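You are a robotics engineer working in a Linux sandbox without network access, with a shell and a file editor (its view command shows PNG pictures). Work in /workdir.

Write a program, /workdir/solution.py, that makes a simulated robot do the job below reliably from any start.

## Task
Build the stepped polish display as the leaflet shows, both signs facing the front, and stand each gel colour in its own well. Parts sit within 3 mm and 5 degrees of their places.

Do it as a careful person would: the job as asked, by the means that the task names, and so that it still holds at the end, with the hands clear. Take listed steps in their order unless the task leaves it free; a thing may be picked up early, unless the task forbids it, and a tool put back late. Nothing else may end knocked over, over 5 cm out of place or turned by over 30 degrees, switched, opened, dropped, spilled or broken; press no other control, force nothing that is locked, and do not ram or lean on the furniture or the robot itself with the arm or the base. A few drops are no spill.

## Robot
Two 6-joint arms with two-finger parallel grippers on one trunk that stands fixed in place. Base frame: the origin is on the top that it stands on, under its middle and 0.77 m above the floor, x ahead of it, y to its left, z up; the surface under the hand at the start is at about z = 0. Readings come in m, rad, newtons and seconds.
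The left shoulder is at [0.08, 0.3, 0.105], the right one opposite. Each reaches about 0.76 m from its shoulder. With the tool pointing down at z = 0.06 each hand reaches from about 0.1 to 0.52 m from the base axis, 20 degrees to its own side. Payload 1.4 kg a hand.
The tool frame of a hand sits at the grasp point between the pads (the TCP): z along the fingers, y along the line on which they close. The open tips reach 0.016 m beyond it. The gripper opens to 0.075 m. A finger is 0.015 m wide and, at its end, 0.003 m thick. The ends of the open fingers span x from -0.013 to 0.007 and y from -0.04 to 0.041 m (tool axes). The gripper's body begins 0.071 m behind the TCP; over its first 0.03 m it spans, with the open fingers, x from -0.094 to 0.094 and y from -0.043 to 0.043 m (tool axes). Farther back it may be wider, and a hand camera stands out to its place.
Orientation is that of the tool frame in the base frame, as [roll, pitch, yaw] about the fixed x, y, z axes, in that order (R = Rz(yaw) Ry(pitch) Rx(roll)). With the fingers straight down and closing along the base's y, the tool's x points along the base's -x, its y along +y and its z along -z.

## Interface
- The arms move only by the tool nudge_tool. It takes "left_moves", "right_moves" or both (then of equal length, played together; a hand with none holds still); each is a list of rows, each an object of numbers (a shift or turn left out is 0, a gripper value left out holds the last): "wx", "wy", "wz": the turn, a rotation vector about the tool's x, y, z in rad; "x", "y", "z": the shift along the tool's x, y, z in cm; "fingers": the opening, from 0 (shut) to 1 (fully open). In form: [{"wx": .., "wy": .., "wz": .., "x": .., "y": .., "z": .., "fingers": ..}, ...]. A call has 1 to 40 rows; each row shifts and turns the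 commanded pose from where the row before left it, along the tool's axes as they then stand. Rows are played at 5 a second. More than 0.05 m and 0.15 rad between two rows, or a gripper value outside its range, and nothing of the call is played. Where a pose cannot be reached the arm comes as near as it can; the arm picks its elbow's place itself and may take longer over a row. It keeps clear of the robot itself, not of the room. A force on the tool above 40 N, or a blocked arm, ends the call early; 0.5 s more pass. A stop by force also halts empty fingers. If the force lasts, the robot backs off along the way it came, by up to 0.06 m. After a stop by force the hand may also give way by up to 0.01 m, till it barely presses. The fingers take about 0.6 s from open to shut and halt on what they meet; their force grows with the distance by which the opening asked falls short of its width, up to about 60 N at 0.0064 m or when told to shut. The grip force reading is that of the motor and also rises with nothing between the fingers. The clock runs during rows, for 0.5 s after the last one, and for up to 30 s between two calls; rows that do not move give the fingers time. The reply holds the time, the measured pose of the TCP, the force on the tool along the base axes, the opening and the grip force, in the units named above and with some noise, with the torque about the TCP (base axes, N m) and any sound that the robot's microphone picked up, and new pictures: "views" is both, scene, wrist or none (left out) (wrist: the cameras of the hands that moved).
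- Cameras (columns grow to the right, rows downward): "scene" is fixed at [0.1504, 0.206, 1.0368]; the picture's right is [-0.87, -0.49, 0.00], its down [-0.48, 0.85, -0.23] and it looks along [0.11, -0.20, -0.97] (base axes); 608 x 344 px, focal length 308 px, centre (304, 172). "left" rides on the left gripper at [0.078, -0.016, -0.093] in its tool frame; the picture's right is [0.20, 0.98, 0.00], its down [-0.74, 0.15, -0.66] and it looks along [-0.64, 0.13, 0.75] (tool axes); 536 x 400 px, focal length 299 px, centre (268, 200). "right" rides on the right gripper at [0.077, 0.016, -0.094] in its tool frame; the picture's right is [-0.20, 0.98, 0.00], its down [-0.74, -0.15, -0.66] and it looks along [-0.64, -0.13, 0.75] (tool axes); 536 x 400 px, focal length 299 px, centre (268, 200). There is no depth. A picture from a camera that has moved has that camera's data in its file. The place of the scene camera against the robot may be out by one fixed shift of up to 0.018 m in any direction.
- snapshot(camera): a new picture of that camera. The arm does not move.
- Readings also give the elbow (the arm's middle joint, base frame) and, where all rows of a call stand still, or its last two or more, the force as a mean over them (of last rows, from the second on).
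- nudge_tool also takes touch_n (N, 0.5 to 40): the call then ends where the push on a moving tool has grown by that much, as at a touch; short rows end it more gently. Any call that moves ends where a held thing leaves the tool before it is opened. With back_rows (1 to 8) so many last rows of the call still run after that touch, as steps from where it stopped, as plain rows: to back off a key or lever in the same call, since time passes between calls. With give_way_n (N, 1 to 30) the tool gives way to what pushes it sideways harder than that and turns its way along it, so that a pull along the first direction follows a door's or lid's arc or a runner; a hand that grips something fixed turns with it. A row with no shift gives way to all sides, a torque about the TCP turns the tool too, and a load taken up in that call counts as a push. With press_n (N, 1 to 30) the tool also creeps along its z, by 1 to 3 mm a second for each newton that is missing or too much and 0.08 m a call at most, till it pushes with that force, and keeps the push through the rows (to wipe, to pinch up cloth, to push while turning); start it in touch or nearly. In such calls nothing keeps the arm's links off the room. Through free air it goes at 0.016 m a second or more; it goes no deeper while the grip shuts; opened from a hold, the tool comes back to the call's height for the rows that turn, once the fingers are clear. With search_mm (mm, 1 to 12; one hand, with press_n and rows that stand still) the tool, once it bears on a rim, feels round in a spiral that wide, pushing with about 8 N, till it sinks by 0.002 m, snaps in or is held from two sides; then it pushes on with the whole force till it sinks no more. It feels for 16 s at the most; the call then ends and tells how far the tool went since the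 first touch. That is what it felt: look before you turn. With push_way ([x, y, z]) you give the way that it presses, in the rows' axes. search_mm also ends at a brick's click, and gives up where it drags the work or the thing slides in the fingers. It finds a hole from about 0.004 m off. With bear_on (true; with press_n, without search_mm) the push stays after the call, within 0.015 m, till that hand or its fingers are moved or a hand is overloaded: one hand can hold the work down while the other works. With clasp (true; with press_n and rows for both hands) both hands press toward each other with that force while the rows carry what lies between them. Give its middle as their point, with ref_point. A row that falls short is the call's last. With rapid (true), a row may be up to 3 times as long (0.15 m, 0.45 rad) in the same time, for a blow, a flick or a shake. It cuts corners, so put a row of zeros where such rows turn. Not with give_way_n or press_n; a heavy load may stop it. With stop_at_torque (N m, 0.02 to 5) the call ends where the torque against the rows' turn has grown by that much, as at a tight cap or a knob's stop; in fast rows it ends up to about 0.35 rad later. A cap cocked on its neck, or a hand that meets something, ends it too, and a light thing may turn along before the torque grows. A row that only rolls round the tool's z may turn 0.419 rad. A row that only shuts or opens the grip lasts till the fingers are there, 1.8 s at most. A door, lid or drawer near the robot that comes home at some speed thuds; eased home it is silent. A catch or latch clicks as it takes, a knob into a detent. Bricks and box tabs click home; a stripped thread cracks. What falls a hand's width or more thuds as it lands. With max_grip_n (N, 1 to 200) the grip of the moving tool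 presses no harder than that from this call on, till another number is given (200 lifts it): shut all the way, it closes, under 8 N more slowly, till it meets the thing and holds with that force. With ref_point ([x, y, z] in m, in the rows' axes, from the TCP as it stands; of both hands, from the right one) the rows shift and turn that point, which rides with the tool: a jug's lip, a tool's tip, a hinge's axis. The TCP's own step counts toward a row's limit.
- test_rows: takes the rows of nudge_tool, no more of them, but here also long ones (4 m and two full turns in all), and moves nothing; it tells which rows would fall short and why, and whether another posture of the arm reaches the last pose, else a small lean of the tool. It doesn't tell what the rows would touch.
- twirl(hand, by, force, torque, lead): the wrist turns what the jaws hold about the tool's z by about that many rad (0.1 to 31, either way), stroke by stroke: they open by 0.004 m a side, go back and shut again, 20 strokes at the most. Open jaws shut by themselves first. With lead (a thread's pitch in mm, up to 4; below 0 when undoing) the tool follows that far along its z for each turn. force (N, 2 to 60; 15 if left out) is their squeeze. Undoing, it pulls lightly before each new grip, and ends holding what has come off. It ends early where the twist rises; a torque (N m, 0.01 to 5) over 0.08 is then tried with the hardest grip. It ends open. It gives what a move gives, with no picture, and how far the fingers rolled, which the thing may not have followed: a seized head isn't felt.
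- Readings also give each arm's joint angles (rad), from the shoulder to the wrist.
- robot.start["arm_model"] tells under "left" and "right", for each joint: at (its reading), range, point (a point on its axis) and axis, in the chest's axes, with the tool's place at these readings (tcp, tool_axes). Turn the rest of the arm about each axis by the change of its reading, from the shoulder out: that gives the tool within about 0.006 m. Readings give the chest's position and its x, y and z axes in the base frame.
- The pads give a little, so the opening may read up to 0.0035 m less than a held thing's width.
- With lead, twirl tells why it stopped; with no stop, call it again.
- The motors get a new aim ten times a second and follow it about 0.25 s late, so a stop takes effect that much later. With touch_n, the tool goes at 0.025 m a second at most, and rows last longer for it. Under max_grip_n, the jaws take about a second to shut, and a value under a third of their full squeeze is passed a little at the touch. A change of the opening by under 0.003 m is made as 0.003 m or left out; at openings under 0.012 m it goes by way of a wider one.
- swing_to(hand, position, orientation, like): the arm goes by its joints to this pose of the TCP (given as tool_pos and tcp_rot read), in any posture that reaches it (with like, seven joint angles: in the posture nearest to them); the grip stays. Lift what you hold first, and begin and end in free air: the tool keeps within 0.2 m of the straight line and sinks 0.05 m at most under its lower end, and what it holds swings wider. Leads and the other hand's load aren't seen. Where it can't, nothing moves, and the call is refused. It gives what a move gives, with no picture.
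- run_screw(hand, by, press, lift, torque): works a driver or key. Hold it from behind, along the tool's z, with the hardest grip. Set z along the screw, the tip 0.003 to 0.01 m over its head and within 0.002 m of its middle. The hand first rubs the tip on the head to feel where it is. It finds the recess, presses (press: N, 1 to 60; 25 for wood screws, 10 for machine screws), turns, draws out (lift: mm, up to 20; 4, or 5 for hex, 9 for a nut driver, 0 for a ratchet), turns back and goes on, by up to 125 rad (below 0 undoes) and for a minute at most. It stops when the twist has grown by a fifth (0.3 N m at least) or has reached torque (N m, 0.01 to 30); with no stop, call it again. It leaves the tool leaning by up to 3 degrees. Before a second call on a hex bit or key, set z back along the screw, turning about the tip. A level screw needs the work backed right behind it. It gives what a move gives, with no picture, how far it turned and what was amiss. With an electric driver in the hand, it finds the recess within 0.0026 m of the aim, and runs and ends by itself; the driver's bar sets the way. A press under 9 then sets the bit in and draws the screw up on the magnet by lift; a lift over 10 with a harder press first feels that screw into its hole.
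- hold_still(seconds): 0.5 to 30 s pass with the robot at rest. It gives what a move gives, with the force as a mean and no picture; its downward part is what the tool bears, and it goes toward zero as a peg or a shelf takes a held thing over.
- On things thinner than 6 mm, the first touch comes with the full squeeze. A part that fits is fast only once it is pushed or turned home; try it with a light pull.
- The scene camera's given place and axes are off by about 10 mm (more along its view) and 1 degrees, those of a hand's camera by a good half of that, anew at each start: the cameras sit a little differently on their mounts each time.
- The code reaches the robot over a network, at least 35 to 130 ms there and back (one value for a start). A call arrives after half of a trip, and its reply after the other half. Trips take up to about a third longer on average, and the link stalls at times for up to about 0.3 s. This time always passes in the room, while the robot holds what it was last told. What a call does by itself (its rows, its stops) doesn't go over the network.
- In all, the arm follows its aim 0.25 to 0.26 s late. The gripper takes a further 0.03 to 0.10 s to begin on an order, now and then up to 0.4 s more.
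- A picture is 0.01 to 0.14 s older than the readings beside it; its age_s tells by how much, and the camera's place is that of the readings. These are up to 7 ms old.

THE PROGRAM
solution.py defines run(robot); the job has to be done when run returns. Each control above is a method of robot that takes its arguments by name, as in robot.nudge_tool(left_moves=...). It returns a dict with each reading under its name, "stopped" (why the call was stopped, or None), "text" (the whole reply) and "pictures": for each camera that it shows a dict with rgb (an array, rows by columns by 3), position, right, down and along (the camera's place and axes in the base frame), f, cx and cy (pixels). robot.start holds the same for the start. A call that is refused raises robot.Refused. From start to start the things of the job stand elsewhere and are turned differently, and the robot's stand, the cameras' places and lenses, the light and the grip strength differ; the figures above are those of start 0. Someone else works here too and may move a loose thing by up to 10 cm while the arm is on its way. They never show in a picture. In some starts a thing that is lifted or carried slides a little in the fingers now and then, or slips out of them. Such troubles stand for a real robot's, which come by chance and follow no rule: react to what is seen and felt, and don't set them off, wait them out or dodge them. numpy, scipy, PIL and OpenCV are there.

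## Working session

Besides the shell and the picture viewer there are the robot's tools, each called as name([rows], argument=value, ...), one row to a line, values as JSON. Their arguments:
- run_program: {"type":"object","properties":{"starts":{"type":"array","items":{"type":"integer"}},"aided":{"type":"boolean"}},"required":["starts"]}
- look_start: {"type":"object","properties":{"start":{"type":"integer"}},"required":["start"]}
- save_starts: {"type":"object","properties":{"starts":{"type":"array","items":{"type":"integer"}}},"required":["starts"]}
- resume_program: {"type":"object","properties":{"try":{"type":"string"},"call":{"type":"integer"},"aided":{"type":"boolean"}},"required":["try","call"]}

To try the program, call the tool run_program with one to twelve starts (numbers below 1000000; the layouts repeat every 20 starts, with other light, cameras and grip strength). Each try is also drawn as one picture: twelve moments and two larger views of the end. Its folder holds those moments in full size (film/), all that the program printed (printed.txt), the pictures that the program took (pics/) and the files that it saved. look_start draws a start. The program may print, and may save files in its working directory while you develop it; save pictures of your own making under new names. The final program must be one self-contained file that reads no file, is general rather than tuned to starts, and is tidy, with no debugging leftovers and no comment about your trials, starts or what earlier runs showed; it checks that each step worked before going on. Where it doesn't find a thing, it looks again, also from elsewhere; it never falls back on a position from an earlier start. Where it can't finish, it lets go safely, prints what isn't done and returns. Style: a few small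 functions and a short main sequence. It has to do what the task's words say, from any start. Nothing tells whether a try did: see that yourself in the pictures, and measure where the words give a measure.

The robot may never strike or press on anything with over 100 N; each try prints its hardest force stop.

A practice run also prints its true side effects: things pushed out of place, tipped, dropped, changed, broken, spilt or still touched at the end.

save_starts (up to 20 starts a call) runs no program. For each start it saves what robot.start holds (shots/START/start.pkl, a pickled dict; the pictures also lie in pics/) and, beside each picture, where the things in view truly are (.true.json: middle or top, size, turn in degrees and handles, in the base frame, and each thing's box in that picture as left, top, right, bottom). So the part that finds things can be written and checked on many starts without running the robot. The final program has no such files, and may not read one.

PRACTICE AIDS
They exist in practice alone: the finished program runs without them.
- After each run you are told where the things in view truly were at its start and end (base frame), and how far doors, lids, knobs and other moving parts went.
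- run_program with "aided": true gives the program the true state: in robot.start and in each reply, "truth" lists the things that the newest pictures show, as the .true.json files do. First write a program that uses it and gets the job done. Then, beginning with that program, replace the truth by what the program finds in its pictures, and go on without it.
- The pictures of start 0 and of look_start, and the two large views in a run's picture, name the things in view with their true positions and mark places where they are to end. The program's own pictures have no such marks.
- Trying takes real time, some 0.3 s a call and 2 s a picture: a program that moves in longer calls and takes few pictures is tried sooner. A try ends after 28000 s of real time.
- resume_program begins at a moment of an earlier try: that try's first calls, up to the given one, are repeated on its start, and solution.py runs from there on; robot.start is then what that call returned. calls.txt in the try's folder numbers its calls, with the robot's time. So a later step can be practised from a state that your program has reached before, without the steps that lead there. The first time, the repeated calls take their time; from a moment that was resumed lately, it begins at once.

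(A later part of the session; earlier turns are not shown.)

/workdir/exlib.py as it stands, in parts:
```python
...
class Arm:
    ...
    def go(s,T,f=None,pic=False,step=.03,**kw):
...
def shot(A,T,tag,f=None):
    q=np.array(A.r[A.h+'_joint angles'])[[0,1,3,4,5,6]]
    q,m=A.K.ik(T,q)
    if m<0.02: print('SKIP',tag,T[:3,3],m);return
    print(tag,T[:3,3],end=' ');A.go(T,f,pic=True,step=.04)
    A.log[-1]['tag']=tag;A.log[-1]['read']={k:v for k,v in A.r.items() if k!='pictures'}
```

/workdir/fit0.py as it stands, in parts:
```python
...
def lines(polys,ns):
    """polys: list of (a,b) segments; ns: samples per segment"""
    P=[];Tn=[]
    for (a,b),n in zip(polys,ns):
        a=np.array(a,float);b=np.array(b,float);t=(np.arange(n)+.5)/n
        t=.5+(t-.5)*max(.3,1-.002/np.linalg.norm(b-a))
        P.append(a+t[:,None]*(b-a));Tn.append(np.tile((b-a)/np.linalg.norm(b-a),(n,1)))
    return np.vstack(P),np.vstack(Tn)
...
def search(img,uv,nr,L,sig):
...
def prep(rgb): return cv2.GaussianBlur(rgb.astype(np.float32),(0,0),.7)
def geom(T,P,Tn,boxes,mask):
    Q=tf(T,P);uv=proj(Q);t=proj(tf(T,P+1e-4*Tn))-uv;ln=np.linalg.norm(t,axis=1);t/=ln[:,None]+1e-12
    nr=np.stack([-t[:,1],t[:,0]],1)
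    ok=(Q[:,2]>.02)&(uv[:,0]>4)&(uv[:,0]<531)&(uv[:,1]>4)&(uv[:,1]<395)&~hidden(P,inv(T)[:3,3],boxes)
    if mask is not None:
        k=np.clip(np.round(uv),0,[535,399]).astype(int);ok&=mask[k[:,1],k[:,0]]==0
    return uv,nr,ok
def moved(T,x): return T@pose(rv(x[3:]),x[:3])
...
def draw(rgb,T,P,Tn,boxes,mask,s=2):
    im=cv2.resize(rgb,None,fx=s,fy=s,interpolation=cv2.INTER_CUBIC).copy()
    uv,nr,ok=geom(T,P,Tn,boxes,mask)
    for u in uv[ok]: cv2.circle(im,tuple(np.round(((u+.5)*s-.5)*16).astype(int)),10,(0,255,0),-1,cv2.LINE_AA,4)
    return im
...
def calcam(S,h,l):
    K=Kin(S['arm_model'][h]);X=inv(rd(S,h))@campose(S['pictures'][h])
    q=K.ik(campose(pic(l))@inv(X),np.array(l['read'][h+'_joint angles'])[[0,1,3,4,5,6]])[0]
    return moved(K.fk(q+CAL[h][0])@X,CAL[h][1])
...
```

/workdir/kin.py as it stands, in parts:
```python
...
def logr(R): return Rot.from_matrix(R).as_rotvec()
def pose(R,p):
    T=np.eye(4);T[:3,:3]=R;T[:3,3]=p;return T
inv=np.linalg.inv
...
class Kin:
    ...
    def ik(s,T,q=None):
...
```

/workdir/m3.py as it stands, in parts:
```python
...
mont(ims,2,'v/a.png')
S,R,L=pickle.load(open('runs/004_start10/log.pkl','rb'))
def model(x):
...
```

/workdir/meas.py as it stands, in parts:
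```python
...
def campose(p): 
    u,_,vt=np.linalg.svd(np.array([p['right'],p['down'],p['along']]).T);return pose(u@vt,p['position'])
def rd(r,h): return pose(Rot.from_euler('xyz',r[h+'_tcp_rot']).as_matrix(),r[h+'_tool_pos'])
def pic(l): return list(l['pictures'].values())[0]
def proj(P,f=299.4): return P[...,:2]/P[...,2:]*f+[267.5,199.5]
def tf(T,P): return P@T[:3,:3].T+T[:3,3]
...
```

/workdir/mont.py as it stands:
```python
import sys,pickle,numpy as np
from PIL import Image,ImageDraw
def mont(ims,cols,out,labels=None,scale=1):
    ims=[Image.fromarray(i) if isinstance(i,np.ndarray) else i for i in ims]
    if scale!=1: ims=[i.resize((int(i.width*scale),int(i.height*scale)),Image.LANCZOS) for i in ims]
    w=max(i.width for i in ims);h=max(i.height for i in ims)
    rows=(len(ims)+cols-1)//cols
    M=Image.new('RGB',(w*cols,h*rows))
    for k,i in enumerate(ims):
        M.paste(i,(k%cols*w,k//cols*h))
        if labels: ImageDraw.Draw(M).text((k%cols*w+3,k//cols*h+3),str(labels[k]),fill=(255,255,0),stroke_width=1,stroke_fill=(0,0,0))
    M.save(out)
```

```bash
cd /workdir; cat > m4.py <<'E'
from fit0 import *
from scipy.sparse import lil_matrix
S,R,L=pickle.load(open('runs/004_start10/log.pkl','rb'));XS=pickle.load(open('xs.pkl','rb'))
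def model(x,w):
    xa,t,xc,xd,yd,xe,ye,xf,yf,zf,xg,yg,zg,y0=x
    a=(xa,y0,.016);b=(xa,t,.016);c=(xc,y0,.016);d=(xd,yd,-.03);e=(xe,ye,-.055);f=(xf,yf,zf);g=(xg,yg,zg)
    out=[]
    for s in (1,-1):
        m=lambda p:(p[0],s*(p[1]+w/2),p[2])
        out+=[(m(p),m(q)) for p,q in ((a,b),(a,c),(c,d),(a,e),(b,f),(f,g))]
    return out
x0=np.array([4,3,-6,-36,3,4.3,4,3,7.9,-8,4,25,-50,.5])/1e3
ns=[2,4,25,25,14,25]*2
def use(w,h):
    u=np.repeat(np.arange(12),ns)
    if w<.04: return np.isin(u%6,[0,4,5])
    return np.ones(len(u),bool)
groups=[]
for h,log in (('right',R),('left',L)):
    X0=inv(rd(S,h))@campose(S['pictures'][h])
    groups.append([h,X0,inv(XS[h]),[(prep(pic(l)['rgb']),l['read'][h+'_width'],pic(l)['rgb']) for l in log[:4]+log[5:8]]])
P,Tn=lines(model(x0,.075),ns)
for i in range(20):
    S=pickle.load(open(f'shots/{i}/start.pkl','rb'))
    for h in ('right','left'):
        X0=inv(rd(S,h))@campose(S['pictures'][h]);img=prep(S['pictures'][h]['rgb'])
        gx=cv2.Sobel(img,-1,1,0)/8;gy=cv2.Sobel(img,-1,0,1)/8
        g=np.arange(-.012,.0121,.0015);D=np.stack(np.meshgrid(g,g,g),-1).reshape(-1,3)
        uv,nr,ok=geom(inv(X0),P,Tn,[],None)
        U=np.clip(np.round(proj(tf(inv(X0),P[None]+D[:,None]))).astype(int),0,[535,399])
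        gxb=cv2.GaussianBlur(gx,(0,0),1.5);gyb=cv2.GaussianBlur(gy,(0,0),1.5)
        s=np.minimum(np.linalg.norm(gxb[U[...,1],U[...,0]]*nr[:,:1]+gyb[U[...,1],U[...,0]]*nr[:,1:],axis=-1),15).mean(1)
        groups.append([h,X0,inv(X0)@pose(np.eye(3),D[s.argmax()]),[(img,.075,S['pictures'][h]['rgb'])]])
for Lw in (6,4,3,2,2):
    obs=[]
    for k,(h,X0,T,ims) in enumerate(groups):
        for img,w,_ in ims:
            P,Tn=lines(model(x0,w),ns);uv,nr,ok=geom(T,P,Tn,[],None);ok&=use(w,h)
            d,g=search(img,uv[ok],nr[ok],Lw,Lw*.7);obs.append((k,w,ok,uv[ok]+d[:,None]*nr[ok],nr[ok],np.clip((g-2)/10,0,1)*(1 if k<2 else .5)))
    n=len(x0)
    def f(v):
        out=[];Ps={}
        for k,w,ok,m,nr,wt in obs:
            if w not in Ps:Ps[w]=lines(model(x0+v[:n],w),ns)[0]
            out.append(wt*((proj(tf(moved(groups[k][2],v[n+6*k:][:6]),Ps[w][ok]))-m)*nr).sum(1))
        out=[np.sign(o)*np.sqrt(np.log1p((o/(Lw/5))**2))*2 for o in out]
        for k,g in enumerate(groups):
            E=inv(g[1])@inv(moved(g[2],v[n+6*k:][:6]));out.append(np.r_[E[:3,3]/.004,logr(E[:3,:3])/.004]*1.5)
        return np.concatenate(out+[v[:n]*200])
    N=n+6*len(groups);rows=np.concatenate([[k]*ok.sum() for k,w,ok,*_ in obs]+[[k]*6 for k in range(len(groups))]+[[0]*n]).astype(int)
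    Sp=lil_matrix((len(rows),N));Sp[:,:n]=1
    for j in range(6):Sp[np.arange(len(rows)),n+6*rows+j]=1
    from scipy.optimize._numdiff import approx_derivative
    r=least_squares(f,np.zeros(N),jac=lambda v:approx_derivative(f,v,method='2-point',abs_step=1e-6,sparsity=Sp).toarray(),x_scale=.001,max_nfev=12)
    x0=x0+r.x[:n]
    for k,g in enumerate(groups):g[2]=moved(g[2],r.x[n+6*k:][:6])
    print(x0*1e3,np.median(np.abs(r.fun)))
E=np.array([np.r_[(inv(g[2])[:3,3]-g[1][:3,3])*1e3,np.degrees(logr(g[1][:3,:3].T@inv(g[2])[:3,:3]))] for g in groups])
print(E[:2],E[22:24],E[2::2].mean(0),E[3::2].mean(0),E[2:].std(0),np.abs(E).max(0),sep='\n');print(np.linalg.norm(E[:,:3],axis=1))
mont([draw(g[3][j][2],g[2],*lines(model(x0,g[3][j][1]),ns),[],None,2)[240:] for g,j in ((groups[0],0),(groups[1],1),(groups[6],0),(groups[9],0))],2,'v/a.png',scale=.8)
E
time python3 m4.py
```

```text
[  6.513   2.501  -3.68  -44.863   1.611   7.191   2.839   6.946   6.877 -10.159   7.395  27.743 -60.976  -0.777] 0.23585245407076366
[  6.151   2.758  -5.107 -46.807   1.753   6.797   3.032   6.534   7.179 -10.669   6.773  33.669 -74.965  -0.55 ] 0.29652368177302835
[  5.899   2.846  -5.5   -47.334   1.896   6.373   3.194   6.196   7.338 -10.702   6.305  36.533 -81.307  -0.483] 0.3431728528129448
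[  5.555   2.903  -5.889 -47.839   1.979   5.92    3.304   5.777   7.432 -10.591   5.947  37.967 -84.592  -0.472] 0.4356981596346342
[  5.481   2.908  -5.977 -48.017   2.002   5.826   3.312   5.663   7.457 -10.553   5.987  38.762 -86.762  -0.472] 0.42940050936625584
[[-3.636  3.106 -0.358 -0.142  0.113 -0.487]
 [-6.051 -2.01   0.159  0.588 -0.791  0.2  ]]
[[-3.816  3.308 -0.276 -0.118  0.015 -0.406]
 [-5.904 -2.351  0.415  0.449 -0.674  0.103]]
[ 0.102  0.422  0.475 -0.06  -0.067 -0.109]
[-0.901 -1.363  0.287  0.085 -0.081 -0.029]
[4.434 4.138 6.009 0.291 0.342 0.319]
[ 8.969  9.628 18.211  0.689  0.791  0.779]
[ 4.795  6.378  8.131  6.116  5.288  4.353  8.096  4.568  5.902 12.354 11.089  8.306  8.901  6.825  0.837 19.807  5.661 12.201  9.8    9.619 14.748  8.68   5.058  6.369  9.336 10.523  8.95   5.662
  1.209  2.151  4.512  4.806 10.256 10.074 12.833  5.571  7.379  8.381  4.37   8.583  6.544  7.124]
real	0m23.162s
user	0m36.538s
sys	0m0.772s
```

View /workdir/v/a.png

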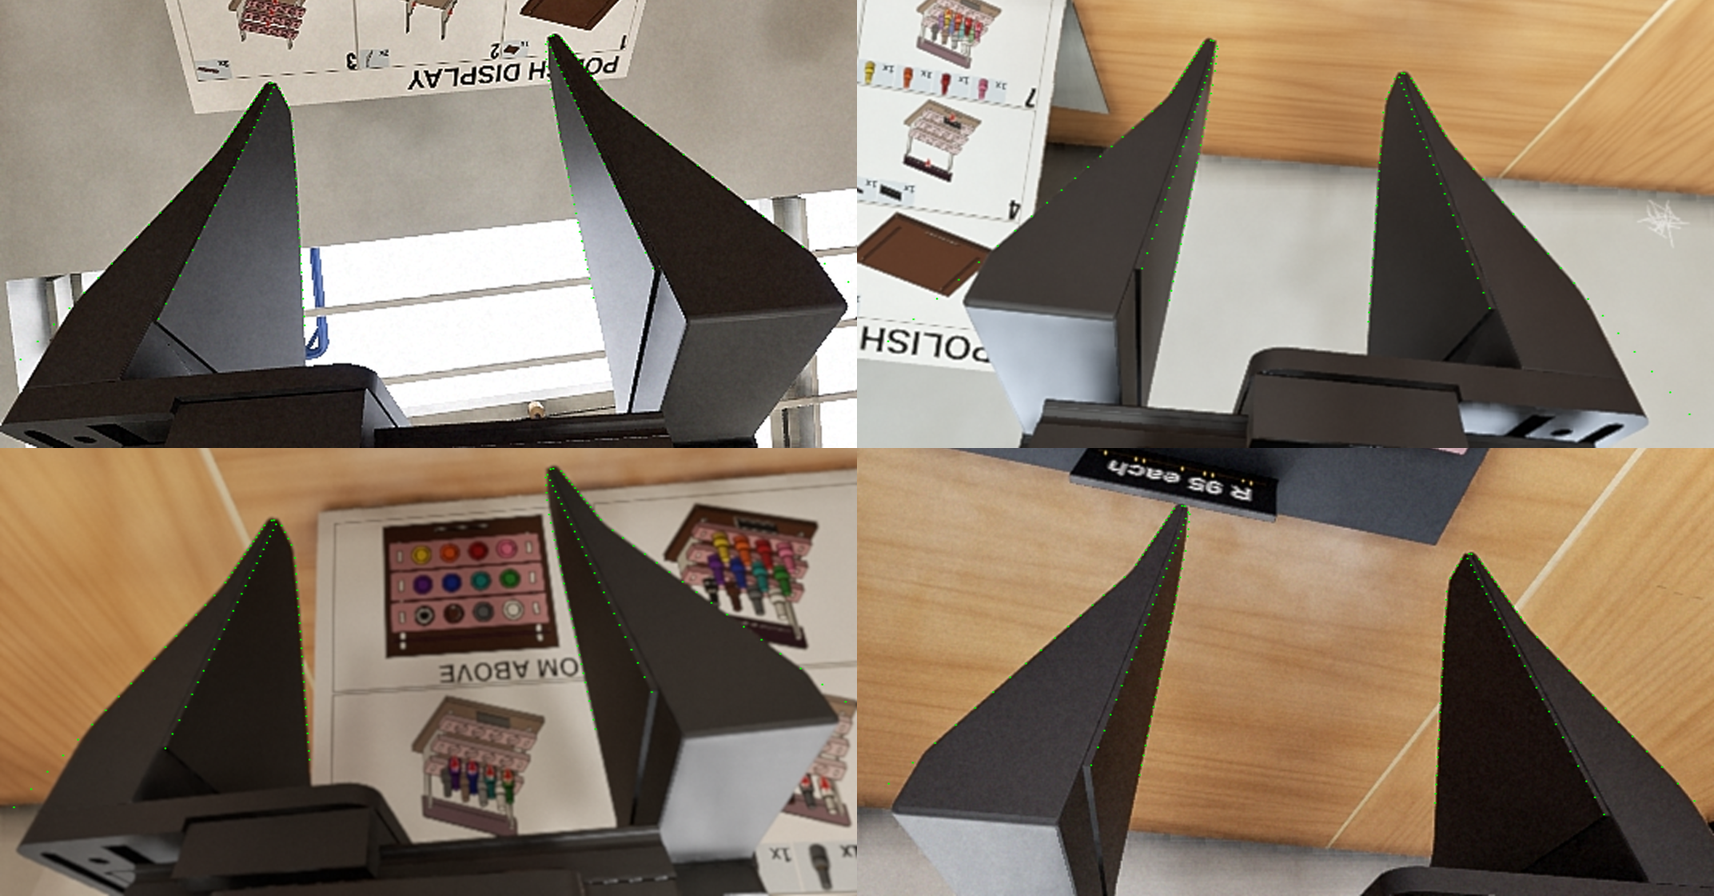

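```bash
cd /workdir; cat > ex1.py <<'E'
def run(robot):
    R=Arm(robot,'right');L=Arm(robot,'left')
    R.go(P(.3,-.2,.2,0,20))
    L.go(P(.28,.12,.1,0,0))
    shot(R,P(.27,-.13,.2,70,40),'g')
    L.go(P(.28,.12,.1,-90,0))
    shot(R,P(.27,-.13,.2,70,40),'g',0)
    L.go(P(.28,.12,.1,-90,0),.3)
    shot(R,P(.27,-.13,.2,70,40),'g',0)
    L.go(P(.25,.3,.12,-90,0),.8)
    shot(R,P(.2,.0,.15,85,35),'g',0)
    R.go(P(.3,-.2,.2,0,20))
    def test(A,T,tag):
        w=logr(A.cmd[:3,:3].T@T[:3,:3]);t=A.cmd[:3,:3].T@(T[:3,3]-A.cmd[:3,3])*100
        r=robot.test_rows(**{A.h+'_moves':[dict(x=t[0],y=t[1],z=t[2],wx=w[0],wy=w[1],wz=w[2])]})
        print('TEST',tag,A.K.ik(T)[0].round(2),r['text'][:330].replace('\n',' '))
    for a in [(.2,.3,.03,-90,0),(.185,.3,.03,-90,0),(.175,.3,.03,-90,0),(.16,.3,.03,-90,0),(.175,.3,.08,-90,0),(.175,.3,.03,-90,10),(.175,.3,.03,0,0)]: test(L,P(*a),a)
    for a in [(.188,-.3,.07,0,0),(.188,-.3,.07,0,25),(.188,-.3,.07,45,25),(.188,-.3,.07,70,25),(.188,-.3,.12,70,25),(.22,-.3,.07,0,25)]: test(R,P(*a),a)
    pickle.dump((robot.start,R.log,L.log),open('log.pkl','wb'))
    import os;print(os.getcwd(),os.path.exists('/workdir/kin.py'))
E
cat kin.py exlib.py ex1.py > solution.py
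```

```text
(no output)
```

run_program(starts=[10], aided=true)

```text
start 10: the program ran to its end; ended at 24 s after 27 calls; force stops 0; side effects: none; picture: runs/006_start10/film.png
truly, at the start (base frame, m): display base middle [0.293, 0.039, 0.008], turned -80.0 degrees; header sign middle [0.282, -0.462, 0.029], turned 179.0 degrees; price sign middle [0.381, 0.318, 0.022], turned -89.0 degrees; bottle shelf middle [0.176, 0.319, 0.02], turned -88.0 degrees; bottle shelf middle [0.249, 0.317, 0.02], turned -90.0 degrees; bottle shelf middle [0.322, 0.314, 0.02], turned -89.0 degrees; side panel middle [0.291, -0.412, 0.087], turned -91.0 degrees; side panel middle [0.292, -0.362, 0.087], turned -91.0 degrees; pink gel polish middle [0.313, -0.225, 0.04], turned 7.0 degrees; red gel polish middle [0.188, -0.272, 0.04], turned -90.0 degrees; orange gel polish middle [0.356, -0.167, 0.04], turned -173.0 degrees; yellow gel polish middle [0.246, -0.214, 0.04], turned -90.0 degrees; green gel polish middle [0.362, -0.272, 0.04], turned -90.0 degrees; teal gel polish middle [0.188, -0.156, 0.04], turned -90.0 degrees; blue gel polish middle [0.24, -0.259, 0.04], turned 104.0 degrees; purple gel polish middle [0.362, -0.214, 0.04], turned -90.0 degrees
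truly, at the end (base frame, m): display base middle [0.293, 0.039, 0.008], turned -80.0 degrees; header sign middle [0.282, -0.462, 0.029], turned 179.0 degrees; price sign middle [0.381, 0.318, 0.022], turned -89.0 degrees; bottle shelf middle [0.176, 0.319, 0.02], turned -88.0 degrees; bottle shelf middle [0.249, 0.317, 0.02], turned -90.0 degrees; bottle shelf middle [0.322, 0.314, 0.02], turned -89.0 degrees; side panel middle [0.291, -0.412, 0.087], turned -91.0 degrees; side panel middle [0.292, -0.362, 0.087], turned -91.0 degrees; pink gel polish middle [0.313, -0.225, 0.04], turned 7.0 degrees; red gel polish middle [0.188, -0.272, 0.04], turned -90.0 degrees; orange gel polish middle [0.356, -0.167, 0.04], turned -173.0 degrees; yellow gel polish middle [0.246, -0.214, 0.04], turned -90.0 degrees; green gel polish middle [0.362, -0.272, 0.04], turned -90.0 degrees; teal gel polish middle [0.188, -0.156, 0.04], turned -90.0 degrees; blue gel polish middle [0.24, -0.259, 0.04], turned 104.0 degrees; purple gel polish middle [0.362, -0.214, 0.04], turned -90.0 degrees
 reaches the last pose from here; it does with the tool turned by [0.0, 0.262, 0.0] rad about the base axes)
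TEST (0.16, 0.3, 0.03, -90, 0) [ 0.41 -0.64  2.64  1.15  1.57 -1.16] left hand would fall short: row 1 (row 1: the arm would meet the robot's body; short by 0.032 m and 0.0 rad; no clear posture reaches the last pose from here; it does with the tool turned by [0.0, 0.524, 0.0] rad about the base axes)
TEST (0.175, 0.3, 0.08, -90, 0) [ 0.37 -0.6   2.42  1.32  1.57 -1.21] every row is in reach
TEST (0.175, 0.3, 0.03, -90, 10) [ 0.12 -0.62  2.61  1.13  1.4  -1.44] left hand would fall short: row 1 (row 1: the arm would meet the robot's body; short by 0.016 m and 0.017 rad; no clear posture reaches the last pose from here; it does with the tool turned by [0.0, 0.262, -0.052] rad about the base axes)
TEST (0.175, 0.3, 0.03, 0, 0) [-0.   -0.39  2.52  1.01  1.57 -0.  ] left hand would fall short: row 1 (row 1: the arm would meet the robot's body; short by 0.039 m and 0.524 rad; no clear posture reaches the last pose from here; it does with the tool turned by [0.0, 0.524, 0.0] rad about the base axes)
TEST (0.188, -0.3, 0.07, 0, 0) [-0.   -0.38  2.35  1.17  1.57 -0.  ] right hand would fall short: row 1 (row 1: the arm would meet the robot's body; short by 0.008 m and 0.017 rad; no clear posture reaches the last pose from here; it does with the tool turned by [-0.262, 0.0, 0.0] rad about the base axes)
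TEST (0.188, -0.3, 0.07, 0, 25) [-0.   -0.88  2.56  1.03  1.57 -0.  ] right hand would fall short: row 1 (row 1: the arm would meet the robot's body; short by 0.042 m and 0.017 rad; no clear posture reaches the last pose from here; it does with the tool turned by [-0.332, 0.367, -0.157] rad about the base axes)
TEST (0.188, -0.3, 0.07, 45, 25) [-0.2  -0.76  2.51  1.13  1.21 -0.94] right hand would fall short: row 1 (row 1: the arm would meet the robot's body; short by 0.048 m and 0.192 rad; another posture of the arm reaches the last pose)
TEST (0.188, -0.3, 0.07, 70, 25) [-0.24 -0.63  2.46  1.26  1.14 -1.45] every row is in reach
TEST (0.188, -0.3, 0.12, 70, 25) [-0.24 -0.61  2.25  1.45  1.14 -1.45] every row is in reach
TEST (0.22, -0.3, 0.07, 0, 25) [-0.   -0.72  2.52  0.9   1.57 -0.  ] right hand would fall short: row 1 (row 1: the arm would meet the robot's body; short by 0.028 m and 0.017 rad; no clear posture reaches the last pose from here; it does with the tool turned by [-0.175, 0.192, -0.087] rad about the base axes)
/workdir/runs/006_start10 True
```

```bash
cd /workdir; grep -E "TEST|SKIP" runs/006_start10/printed.txt | head -4 | cut -c1-260; python3 -c "
from meas import *
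S,R,L=pickle.load(open('runs/006_start10/log.pkl','rb'))
mont([(255*(pic(l)['rgb'][::-1,::-1]/255)**.6).astype(np.uint8) for l in R],4,'v/a.png',list(range(20)),.85)
"
```

```text
TEST (0.2, 0.3, 0.03, -90, 0) [ 0.3  -0.45  2.55  1.04  1.57 -1.27] every row is in reach
TEST (0.185, 0.3, 0.03, -90, 0) [ 0.34 -0.52  2.59  1.08  1.57 -1.23] every row is in reach
TEST (0.175, 0.3, 0.03, -90, 0) [ 0.37 -0.57  2.61  1.1   1.57 -1.21] left hand would fall short: row 1 (row 1: the arm would meet the robot's body; short by 0.013 m and 0.0 rad; no clear posture reaches the last pose from here; it does with the tool turned by
TEST (0.16, 0.3, 0.03, -90, 0) [ 0.41 -0.64  2.64  1.15  1.57 -1.16] left hand would fall short: row 1 (row 1: the arm would meet the robot's body; short by 0.032 m and 0.0 rad; no clear posture reaches the last pose from here; it does with the tool turned by 
```

View /workdir/v/a.png

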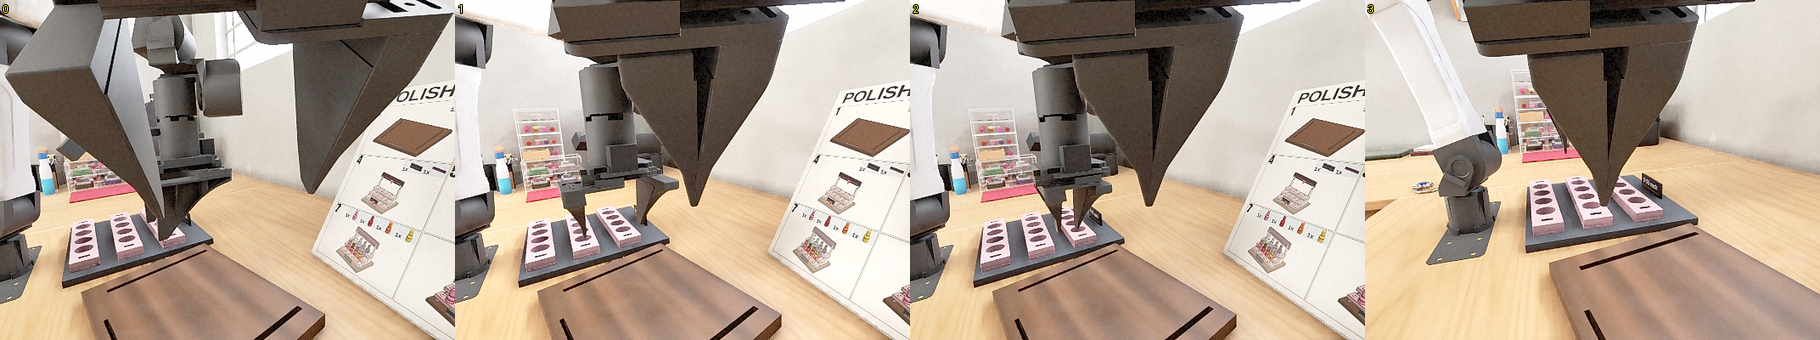

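View /workdir/runs/006_start10/film.png

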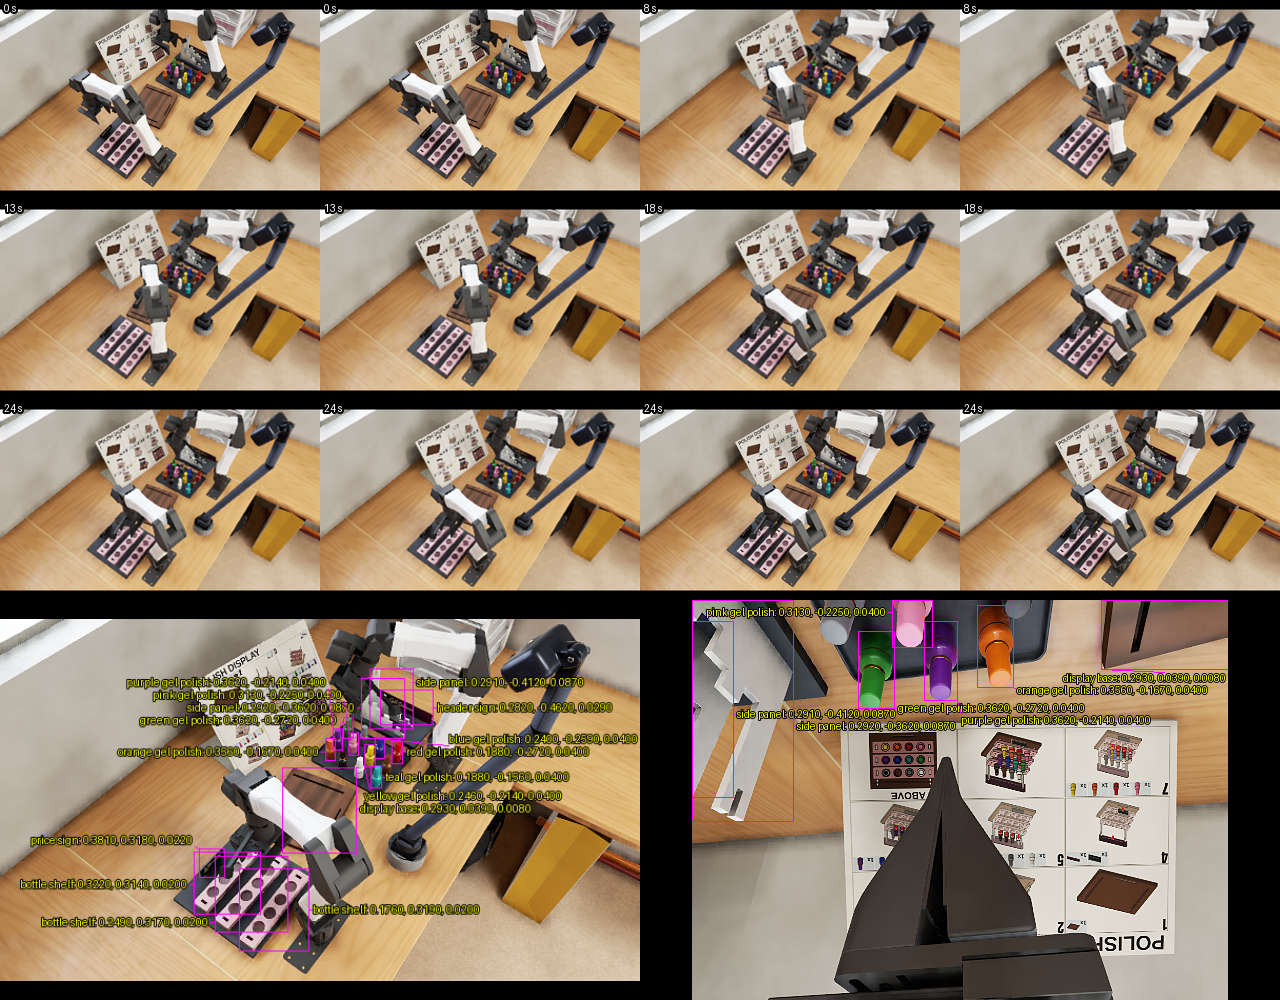

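```bash
cd /workdir; mkdir -p src; cat > src/a_geom.py <<'E'
"""Builds the stepped polish display and fills it with the twelve gel colours.

Lengths are in mm and poses are 4 x 4 matrices. Every part is known by its edges,
which are fitted to the pictures of the hand cameras: one hand works while the
other watches, and each part is lined up with its place before it is lowered.
"""
import itertools

import cv2
import numpy as np
from numpy.linalg import inv, norm
from scipy.optimize import least_squares, linear_sum_assignment
from scipy.spatial import ConvexHull
from scipy.spatial.transform import Rotation

DEG = np.pi / 180


class Failed(Exception):
    """A step did not work out."""


# ---------------------------------------------------------------- geometry

def rot(vector):
    return cv2.Rodrigues(np.asarray(vector, float))[0]


def pose(position, rotation=np.eye(3)):
    T = np.eye(4)
    T[:3, :3], T[:3, 3] = rotation, position
    return T


def at(x=0, y=0, z=0, yaw=0):
    return pose([x, y, z], rot([0, 0, yaw * DEG]))


def tool(x, y, z, yaw=0, lean=0):
    """A hand whose camera faces along yaw, its fingers leaning that way from straight down."""
    return at(x, y, z, yaw) @ pose([0, 0, 0], rot([0, -lean * DEG, 0]) @ np.diag([-1., 1, -1]))


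def apply(T, points):
    return np.asarray(points) @ T[:3, :3].T + T[:3, 3]


def moved(T, twist):
    return T @ pose(twist[:3], rot(twist[3:]))


def offset(A, B):
    """The twist that moves A to B, in A's axes."""
    D = inv(A) @ B
    return np.r_[D[:3, 3], Rotation.from_matrix(D[:3, :3]).as_rotvec()]


def heading(T):
    return np.arctan2(T[1, 0], T[0, 0]) / DEG


def tilt(T):
    return np.arccos(np.clip(T[2, 2], -1, 1)) / DEG


def wrap(angle):
    return (angle + 180) % 360 - 180


def level(T):
    return at(*T[:3, 3], heading(T))


def grid(*axes):
    return np.stack(np.meshgrid(*axes, indexing="ij"), -1).reshape(-1, len(axes)).astype(float)


def span(reach, step):
    return np.arange(-(reach // step), reach // step + 1) * step


def spread(shift, turn):
    """Standard deviations of a pose, from mm and degrees."""
    return np.r_[np.broadcast_to(shift, 3), np.broadcast_to(turn, 3) * DEG]

E
cat > src/b_shapes.py <<'E'

# ---------------------------------------------------------------- the parts' shapes

def loop(corners, hole=False):
    """Edges (start, end, dark) round the corners; a hole, anticlockwise, is dark inside."""
    return [(a, b, hole) for a, b in zip(corners, np.roll(corners, -1, 0))]


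def rectangle(x, y, width, depth, z):
    return np.array([(x + i * width / 2, y + j * depth / 2, z)
                     for i, j in ((-1, -1), (1, -1), (1, 1), (-1, 1))])


def circle(x, radius, z, count=32):
    angles = np.arange(count) * 2 * np.pi / count
    return np.c_[x + radius * np.cos(angles), radius * np.sin(angles), np.full(count, z)]


def prism(a, b):
    return loop(a) + loop(b) + [(p, q, False) for p, q in zip(a, b)]


def sample(edges, step):
    """Rows of point, direction and dark flag along the edges."""
    rows = [np.zeros((0, 7))]
    for a, b, dark in edges:
        a, b = np.array(a, float), np.array(b, float)
        length = norm(b - a)
        count = max(1, round(length / step))
        points = a + np.outer((np.arange(count) + .5) / count, b - a)
        rows.append(np.c_[points, np.tile(np.r_[(b - a) / length, dark], (count, 1))])
    return np.vstack(rows)


class Shape:
    """Edges to look for, convex solids that hide and collide, and spots of a known colour."""

    def __init__(self, edges, solids, step=3., spots=(), colour=None):
        self.edges, self.spots, self.colour = sample(edges, step), np.array(spots), colour
        self.corners = np.vstack(solids)
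        self.solids = [np.unique(ConvexHull(s).equations.round(5), axis=0) for s in solids]

    def outline(self, eye):
        return self.edges

    def hides(self, points, eye, margin):
        hidden = np.zeros(len(points), bool)
        for planes in self.solids:
            here = points @ planes[:, :3].T + planes[:, 3] - margin
            there = planes[:, :3] @ eye + planes[:, 3] - margin
            cut = here / np.where(here == there, 1e-9, here - there)
            enter = np.where(here > 0, np.where(there > 0, 2, cut), 0).max(1)
            leave = np.where((here <= 0) & (there > 0), cut, 1).min(1)
            hidden |= enter < leave
        return hidden

    def distance(self, points):
        return min((points @ p[:, :3].T + p[:, 3]).max(1).min() for p in self.solids)


class Turned(Shape):
    """A shape of round sections (foot, top, radius), whose outline depends on the eye."""

    def __init__(self, sections, solids):
        self.sections = sections
        super().__init__(loop(circle(0, sections[-1][2], sections[-1][1]))
                         + loop(circle(0, sections[0][2], sections[0][0])), solids)

    def outline(self, eye):
        flanks = []
        for (foot, top, radius), side in itertools.product(self.sections, (-1, 1)):
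            angle = np.arctan2(eye[1], eye[0]) + side * np.arccos(radius / max(norm(eye[:2]), radius))
            x, y = radius * np.cos(angle), radius * np.sin(angle)
            flanks.append(((x, y, foot), (x, y, top), False))
        return np.vstack([self.edges, sample(flanks, 1.5)])


def is_brown(r, g, b):
    return (r > 1.08 * g) & (r > 1.12 * b) & (g < 135)


def is_pink(r, g, b):
    return (r > 1.06 * g) & (b > .93 * g) & (r > 110)


def is_white(r, g, b):
    return (r < 1.3 * b) & (g > 90)


def is_dark(r, g, b):
    return g < 55


def board(width, depth, height, holes, spots, colour):
    foot, top = rectangle(0, 0, width, depth, 0), rectangle(0, 0, width, depth, height)
    rims = [edge for hole in holes for edge in loop(hole, True)]
    return Shape(prism(foot, top) + rims, [np.vstack([foot, top])], 3, spots, colour)


def side_panel():
    profile, blocks = [(-80, 0)], [(58, 80, 0, 145), (58, 66.5, 0, 165), (71.5, 80, 0, 165)]
    for y, z in STEPS:
        profile += [(y - 23, z), (y - 8, z), (y - 8, z + 16), (y + 8, z + 16), (y + 8, z), (y + 23, z)]
        blocks += [(y - 23, 80, 0, z), (y - 8, y + 8, 0, z + 16)]
    profile += [(58, 165), (66.5, 165), (66.5, 145), (71.5, 145), (71.5, 165), (80, 165), (80, 0)]
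    faces = [np.array([(x, y, z) for y, z in profile]) for x in (-3, 3)]
    spots = [(0, y, z + h) for y, z in STEPS for h in (-4, 8)] + [(0, 69, z) for z in (30, 70, 110)]
    return Shape(prism(*faces), [grid((-3, 3), b[:2], b[2:]) for b in blocks], 2.5, spots, is_white)


def finger(side):
    tip, back, heel = (5.5, -.4, 16), (-6, -.4, 16), (-48, 2, -30)
    flank = [(5.5, 2.9, 16), (5.7, 7.45, -10.5), (5.8, 23.7, -50)]
    edges = [(tip, back), (back, heel), (tip, (5.8, 3.3, -55)), flank[:2], flank[1:]]
    solids = [[tip, back, flank[0], flank[1], (-6, 2.9, 16), (5.7, 1, -10.5), (-30, 1, -10.5)],
              [flank[1], flank[2], (5.7, 1, -10.5), (-30, 1, -10.5), heel, (-56, 3, -66),
               (9, 3, -66), (9, 26, -66), (-30, 26, -66)]]
    mirror = np.array([1, side, 1])
    return Shape([(a * mirror, b * mirror, False) for a, b in edges], [s * mirror for s in solids], 1.5)


STEPS = ((-57, 20), (-11, 45), (35, 70))  # middle and height of a side panel's steps
WELLS = (-63, -21, 21, 63)
BASE = board(240, 200, 16, [rectangle(-95, 8, 7, 161, 16), rectangle(95, 8, 7, 161, 16),
                            rectangle(0, -87, 81, 5, 16)],
             grid((-110, -60, 0, 60, 110), (-70, 0, 90), [16]), is_brown)
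SHELF = board(220, 42, 16, [rectangle(x, 0, 7, 17, 16) for x in (-95, 95)]
              + [circle(x, 15.05, 16) for x in WELLS],
              grid((-104, -84, -42, 0, 42, 84, 104), (-14, 14), [16]), is_pink)
HEADER = board(220, 4, 50, [], grid((-95, -75, 75, 95), [0], (20, 42)), is_dark)
PRICE = board(80, 4, 36, [], grid((-36, 36), [0], (14, 22, 32)), is_dark)
PANEL = side_panel()
BOTTLE = Turned([(0, 34, 14), (45, 72, 9)],
                [np.vstack([circle(0, 14, 0, 12), circle(0, 14, 34, 12), circle(0, 9, 42, 12)]),
                 np.vstack([circle(0, 9, 42, 12), circle(0, 9, 72, 12)])])
FINGERS = finger(-1), finger(1)
WRIST = Shape([], [grid((-56, 16), (-66, 66), (-92, -65)), grid((-60, 32), (-32, 32), (-240, -92))])

E
cat > src/c_vision.py <<'E'

# ---------------------------------------------------------------- seeing

class Body:
    """A pose on a parent (or in the room), how unsure it is, and a shape if it has one."""

    def __init__(self, local, doubt=np.zeros(6), shape=None, parent=None):
        self.local, self.doubt, self.shape, self.parent = local, doubt, shape, parent
        self.support = self.seen = 0

    @property
    def pose(self):
        return self.parent.pose @ self.local if self.parent else self.local

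    def chain(self):
        return [self] + (self.parent.chain() if self.parent else [])

    def attach(self, parent, doubt):
        self.local = inv(parent.pose) @ self.pose if parent else self.pose
        self.parent, self.doubt = parent, doubt


class Shot:
    """A picture, the camera that took it and the bodies that may block the view."""

    def __init__(self, picture, camera, blockers):
        self.rgb, self.camera, self.blockers = picture["rgb"], camera, blockers
        self.focal, self.centre = picture["f"], np.array([picture["cx"], picture["cy"]]) - .5
        self.size = np.array(self.rgb.shape[1::-1])
        self.image = cv2.GaussianBlur(self.rgb.astype(np.float32), (0, 0), .7)
        self.maps = {}

    def project(self, points):
        local = apply(inv(self.camera.pose), points)
        return local[..., :2] / np.maximum(local[..., 2:], 1) * self.focal + self.centre

    def in_view(self, points, own=None):
        pixels, eye = self.project(points), self.camera.pose[:3, 3]
        free = ((pixels > 4) & (pixels < self.size - 5)).all(1)
        for body in {*self.blockers, own} - {None}:
            back = inv(body.pose)
            margin = -.15 if body is own else 1.2
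            free[free] = ~body.shape.hides(apply(back, points[free]), apply(back, eye), margin)
        return free

    def edges(self, thing):
        rows = thing.shape.outline(apply(inv(thing.pose), self.camera.pose[:3, 3]))
        return rows[self.in_view(apply(thing.pose, rows[:, :3]), thing)]

    def trace(self, T, rows):
        """Where edge samples fall in the picture, and their normals there."""
        pixels = self.project(apply(T, rows[:, :3]))
        along = self.project(apply(T, rows[:, :3] + .1 * rows[:, 3:6])) - pixels
        return pixels, along[:, ::-1] * [-1, 1] / (norm(along, axis=1, keepdims=True) + 1e-9)

    def match(self, T, rows, window):
        """The likeliest real edge across each sample: pixel, normal, weight and bright side."""
        pixels, normals = self.trace(T, rows)
        steps = span(window + 1.5, .5)
        profile = 0
        for aside in (-1.2, 0, 1.2):
            line = pixels + aside * normals[:, ::-1] * [-1, 1]
            spots = (line[:, None] + steps[:, None] * normals[:, None]).astype(np.float32)
            profile += cv2.remap(self.image, spots, None, cv2.INTER_CUBIC, None, cv2.BORDER_REPLICATE) / 3
        change, steps = profile[:, 2:] - profile[:, :-2], steps[2:-2]
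        slope, rise = norm(change, axis=2), np.sign(change.sum(2))[:, 1:-1]
        before, peak, after = slope[:, :-2], slope[:, 1:-1], slope[:, 2:]
        strength = peak / np.sqrt(profile[:, 2:-2].mean(2).clip(0) / 100 + .15)
        strength *= (peak > before) & (peak >= after) & (rise * rows[:, 6:] >= 0)
        best = np.arange(len(rows)), (np.sqrt(strength) * np.exp(-(steps / window) ** 2)).argmax(1)
        shift = steps[best[1]] + (.25 * (before - after) / np.minimum(before - 2 * peak + after, -1e-6))[best]
        weight = np.clip((strength[best] - 3) / 10, 0, 1)
        return pixels + np.where(weight > 0, shift, 0)[:, None] * normals, normals, weight, rise[best]

    def edge_maps(self, slack):
        """For eight directions, how much of an edge there is within slack pixels."""
        if slack not in self.maps:
            dx, dy = (cv2.Sobel(np.sqrt(self.image + 10), -1, i, 1 - i) / 8 for i in (1, 0))
            maps = []
            for angle in np.arange(8) * np.pi / 8:
                across = norm(dx * np.cos(angle) + dy * np.sin(angle), axis=2)
                along = norm(dy * np.cos(angle) - dx * np.sin(angle), axis=2)
                edge = np.clip((across - 1.5 * along) / .5, 0, 1).astype(np.float32)
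                edge = cv2.dilate(edge, np.ones((2 * slack - 1,) * 2))
                maps.append(cv2.GaussianBlur(edge, (0, 0), .5 * slack + .3))
            self.maps[slack] = np.array(maps)
        return self.maps[slack]

    def index(self, points):
        pixels = np.rint(self.project(points)).astype(int).clip(0, self.size - 1)
        return pixels[..., 1], pixels[..., 0]

    def score(self, thing, shifts, slack):
        """The edge evidence for the thing at each of these shifts in the room."""
        rows = self.edges(thing)
        rows = rows[::len(rows) // 150 + 1]
        normals = self.trace(thing.pose, rows)[1]
        way = np.rint(np.arctan2(normals[:, 1], normals[:, 0]) * 8 / np.pi).astype(int) % 8
        v, u = self.index(apply(thing.pose, rows[:, :3]) + shifts[:, None])
        return self.edge_maps(slack)[way, v, u].sum(1)


def snap(shots, body, things, shifts, slack=1):
    """Shift the body, along its own axes, to where the things' edges agree best with the pictures."""
    total = -1e-3 * norm(shifts, axis=1)
    for shot, thing in itertools.product(shots, things):
        sense = (body in thing.chain()) - (body in shot.camera.chain())
        if sense:
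            total += shot.score(thing, sense * shifts @ body.pose[:3, :3].T, slack)
    body.local = body.local @ pose(shifts[total.argmax()])


def edge_equations(shot, thing, rows, found, bodies):
    """The edge samples' misses in pixels, and their derivatives by each body's twist."""
    points, camera = apply(thing.pose, rows[:, :3]), shot.camera.pose
    local, (pixels, normals) = apply(inv(camera), points), found[:2]
    pull = np.c_[normals, -(normals * local[:, :2]).sum(1) / local[:, 2]] * shot.focal / local[:, 2:]
    pull = pull @ camera[:3, :3].T
    columns = []
    for body in bodies:
        sense = (body in thing.chain()) - (body in shot.camera.chain())
        T = body.pose
        columns.append(sense * body.doubt * np.c_[pull @ T[:3, :3], np.cross(points - T[:3, 3], pull) @ T[:3, :3]])
    return ((pixels - shot.project(points)) * normals).sum(1), np.hstack(columns)


def fit(shots, things, windows=(4, 3, 2, 2)):
    """Move all unsure bodies until the things' edges lie on those in the pictures."""
    chains = [body for end in things + [shot.camera for shot in shots] for body in end.chain()]
    bodies = [body for body in dict.fromkeys(chains) if body.doubt.any()]
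    starts, count = [body.local for body in bodies], 6 * len(bodies)
    state = np.zeros(count + len(shots))  # the twists, then how far each picture's bright sides swell
    pairs = [(k, shot, thing, shot.edges(thing)) for k, shot in enumerate(shots) for thing in things]
    pairs = [pair for pair in pairs if len(pair[3])]
    hits = {thing: [] for thing in things}
    for window in windows:
        matches = [shot.match(thing.pose, rows, window) for _, shot, thing, rows in pairs]
        for _ in range(3):
            normal, gradient = np.eye(len(state)), -state
            hits = {thing: [] for thing in things}
            for (k, shot, thing, rows), found in zip(pairs, matches):
                miss, jacobian = edge_equations(shot, thing, rows, found, bodies)
                swell = np.outer(-.15 * found[3], np.arange(len(shots)) == k)
                jacobian, miss = np.c_[jacobian, swell], miss - swell @ state[count:]
                weight = 8 / window * found[2] / (1 + (5 * miss / window) ** 2)
                normal = normal + jacobian.T * weight @ jacobian
                gradient = gradient + jacobian.T * weight @ miss
                hits[thing] += list((found[2] > .1) & (abs(miss) < .8))
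            state = state + np.linalg.solve(normal, gradient)
            for k, (body, start) in enumerate(zip(bodies, starts)):
                body.local = moved(start, state[6 * k:6 * k + 6] * body.doubt)
    for thing, hit in hits.items():
        thing.seen, thing.support = len(hit), sum(hit) / max(len(hit), 20)


def candidates(shot, shape, places, yaws, slack, count):
    """The likeliest upright poses of a shape among these places and turns."""
    maps, scores = shot.edge_maps(slack), []
    rays = grid(np.arange(0, shot.size[1], 4), np.arange(0, shot.size[0], 4))[:, ::-1]
    rays = np.c_[(rays - shot.centre) / shot.focal, np.ones(len(rays))]
    free = shot.in_view(apply(shot.camera.pose, 170 * rays)).reshape(-1, len(range(0, shot.size[0], 4)))
    coloured = shape.colour(*shot.image.transpose(2, 0, 1)) if shape.colour else None
    for yaw in yaws:
        score, kept = np.zeros(len(places)), np.arange(len(places))
        if shape.colour:
            v, u = shot.index(apply(at(yaw=yaw), shape.spots) + places[:, None])
            shown = free[v // 4, u // 4]
            share = (coloured[v, u] & shown).sum(1) / np.maximum(shown.sum(1), .4 * len(shape.spots))
            kept = kept[share > .55]
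        if len(kept):
            T = at(*np.median(places[kept], axis=0), yaw)
            eye = apply(inv(T), shot.camera.pose[:3, 3])
            rows = shape.outline(eye)
            rows = rows[~shape.hides(rows[:, :3], eye, -.15)]
            rows = rows[::len(rows) // 120 + 1]
            points = apply(at(yaw=yaw), rows[:, :3]) + places[kept, None]
            along = shot.project(points + rows[:, 3:6] @ T[:3, :3].T) - shot.project(points)
            way = np.rint(np.arctan2(along[..., 0], -along[..., 1]) * 8 / np.pi).astype(int) % 8
            v, u = shot.index(points)
            shown = free[v // 4, u // 4]
            score[kept] = (maps[way, v, u] * shown).sum(1) / (.7 * shown.sum(1) + .3 * len(rows))
        scores.append(score)
    scores, found = np.array(scores), []
    while len(found) < count and scores.max() > .15:
        i, j = np.unravel_index(scores.argmax(), scores.shape)
        found.append(at(*places[j], yaws[i]))
        scores[np.ix_(abs(wrap(yaws - yaws[i])) < 12, norm(places - places[j], axis=1) < 12)] = 0
    return found

E
cat > dev.py <<'E'
import glob,pickle,time,json,sys
for f in sorted(glob.glob('/workdir/src/*.py')): exec(compile(open(f).read(),f,'exec'))
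from mont import mont
np.set_printoptions(precision=2,suppress=True,linewidth=200)
def overlay(shot,things,s=1.5,gamma=1):
    im=cv2.resize((255*(shot.rgb/255)**gamma).astype(np.uint8),None,fx=s,fy=s,interpolation=cv2.INTER_CUBIC).copy()
    for t in things:
        r=shot.edges(t)
        if not len(r):continue
        px,n=shot.trace(t.pose,r);m=shot.match(t.pose,r,2);ok=(m[2]>.1)&(abs(((m[0]-px)*n).sum(1))<.9)
        for u,o in zip(px,ok): cv2.circle(im,tuple(np.round(((u+.5)*s-.5)*16).astype(int)),10,(0,255,0) if o else (255,0,0),-1,cv2.LINE_AA,4)
    return im
E
python3 - <<'E'
import json
for i in range(20):
    t=json.load(open(f'/workdir/shots/{i}/pics/000_scene.true.json'))['things']
    b=[x['centre'] for x in t if 'polish' in x['name']];s=[x['centre'] for x in t if 'shelf' in x['name']]
    import numpy as np
    b=np.array(b);s=np.array(s)
    print(i,'base',t[0]['centre'][:2],t[0]['yaw'],'bottles x',b[:,0].min(),b[:,0].max(),'y',b[:,1].min(),b[:,1].max(),'teal',[x['centre'][:2] for x in t if 'teal' in x['name']],'shelf y',np.median(s[:,1]),'gap',round(np.median(s[:,1])-.113-np.sort(b[:,1])[-2]-.036,3))
E
```

```text
0 base [0.286, 0.003] 167.0 bottles x 0.238 0.412 y -0.322 -0.206 teal [[0.238, -0.206]] shelf y 0.283 gap 0.34
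1 base [0.22, -0.035] 84.0 bottles x 0.189 0.365 y -0.375 -0.247 teal [[0.189, -0.254]] shelf y 0.253 gap 0.358
2 base [0.289, 0.034] -88.0 bottles x 0.188 0.377 y -0.272 -0.156 teal [[0.188, -0.156]] shelf y 0.35 gap 0.361
3 base [0.302, -0.006] -4.0 bottles x 0.238 0.412 y -0.322 -0.206 teal [[0.238, -0.206]] shelf y 0.248 gap 0.305
4 base [0.252, -0.009] -162.0 bottles x 0.238 0.412 y -0.322 -0.198 teal [[0.25, -0.198]] shelf y 0.287 gap 0.344
5 base [0.358, 0.002] -93.0 bottles x 0.238 0.412 y -0.322 -0.206 teal [[0.238, -0.206]] shelf y 0.281 gap 0.338
6 base [0.219, 0.047] -70.0 bottles x 0.188 0.362 y -0.272 -0.156 teal [[0.188, -0.156]] shelf y 0.347 gap 0.354
7 base [0.31, -0.004] 94.0 bottles x 0.191 0.367 y -0.32 -0.201 teal [[0.191, -0.204]] shelf y 0.286 gap 0.341
8 base [0.3, 0.067] -1.0 bottles x 0.248 0.423 y -0.269 -0.153 teal [[0.248, -0.153]] shelf y 0.349 gap 0.353
9 base [0.333, 0.062] 5.0 bottles x 0.225 0.428 y -0.272 -0.153 teal [[0.225, -0.153]] shelf y 0.326 gap 0.333
10 base [0.293, 0.039] -80.0 bottles x 0.188 0.362 y -0.272 -0.156 teal [[0.188, -0.156]] shelf y 0.317 gap 0.335
11 base [0.287, -0.016] 83.0 bottles x 0.238 0.428 y -0.339 -0.193 teal [[0.245, -0.212]] shelf y 0.27 gap 0.333
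12 base [0.248, 0.031] 91.0 bottles x 0.238 0.423 y -0.272 -0.149 teal [[0.238, -0.156]] shelf y 0.308 gap 0.315
13 base [0.278, -0.051] -85.0 bottles x 0.224 0.412 y -0.372 -0.237 teal [[0.238, -0.256]] shelf y 0.231 gap 0.338
14 base [0.269, 0.032] 82.0 bottles x 0.193 0.372 y -0.281 -0.157 teal [[0.198, -0.157]] shelf y 0.338 gap 0.354
15 base [0.317, 0.01] -103.0 bottles x 0.238 0.412 y -0.322 -0.206 teal [[0.238, -0.206]] shelf y 0.296 gap 0.353
16 base [0.295, -0.009] -25.0 bottles x 0.238 0.412 y -0.322 -0.206 teal [[0.238, -0.206]] shelf y 0.281 gap 0.338
17 base [0.261, -0.022] -13.0 bottles x 0.238 0.412 y -0.322 -0.206 teal [[0.238, -0.206]] shelf y 0.263 gap 0.32
18 base [0.292, 0.036] -83.0 bottles x 0.188 0.362 y -0.272 -0.156 teal [[0.188, -0.156]] shelf y 0.339 gap 0.346
19 base [0.24, -0.019] -7.0 bottles x 0.238 0.429 y -0.327 -0.202 teal [[0.238, -0.211]] shelf y 0.281 gap 0.343
```

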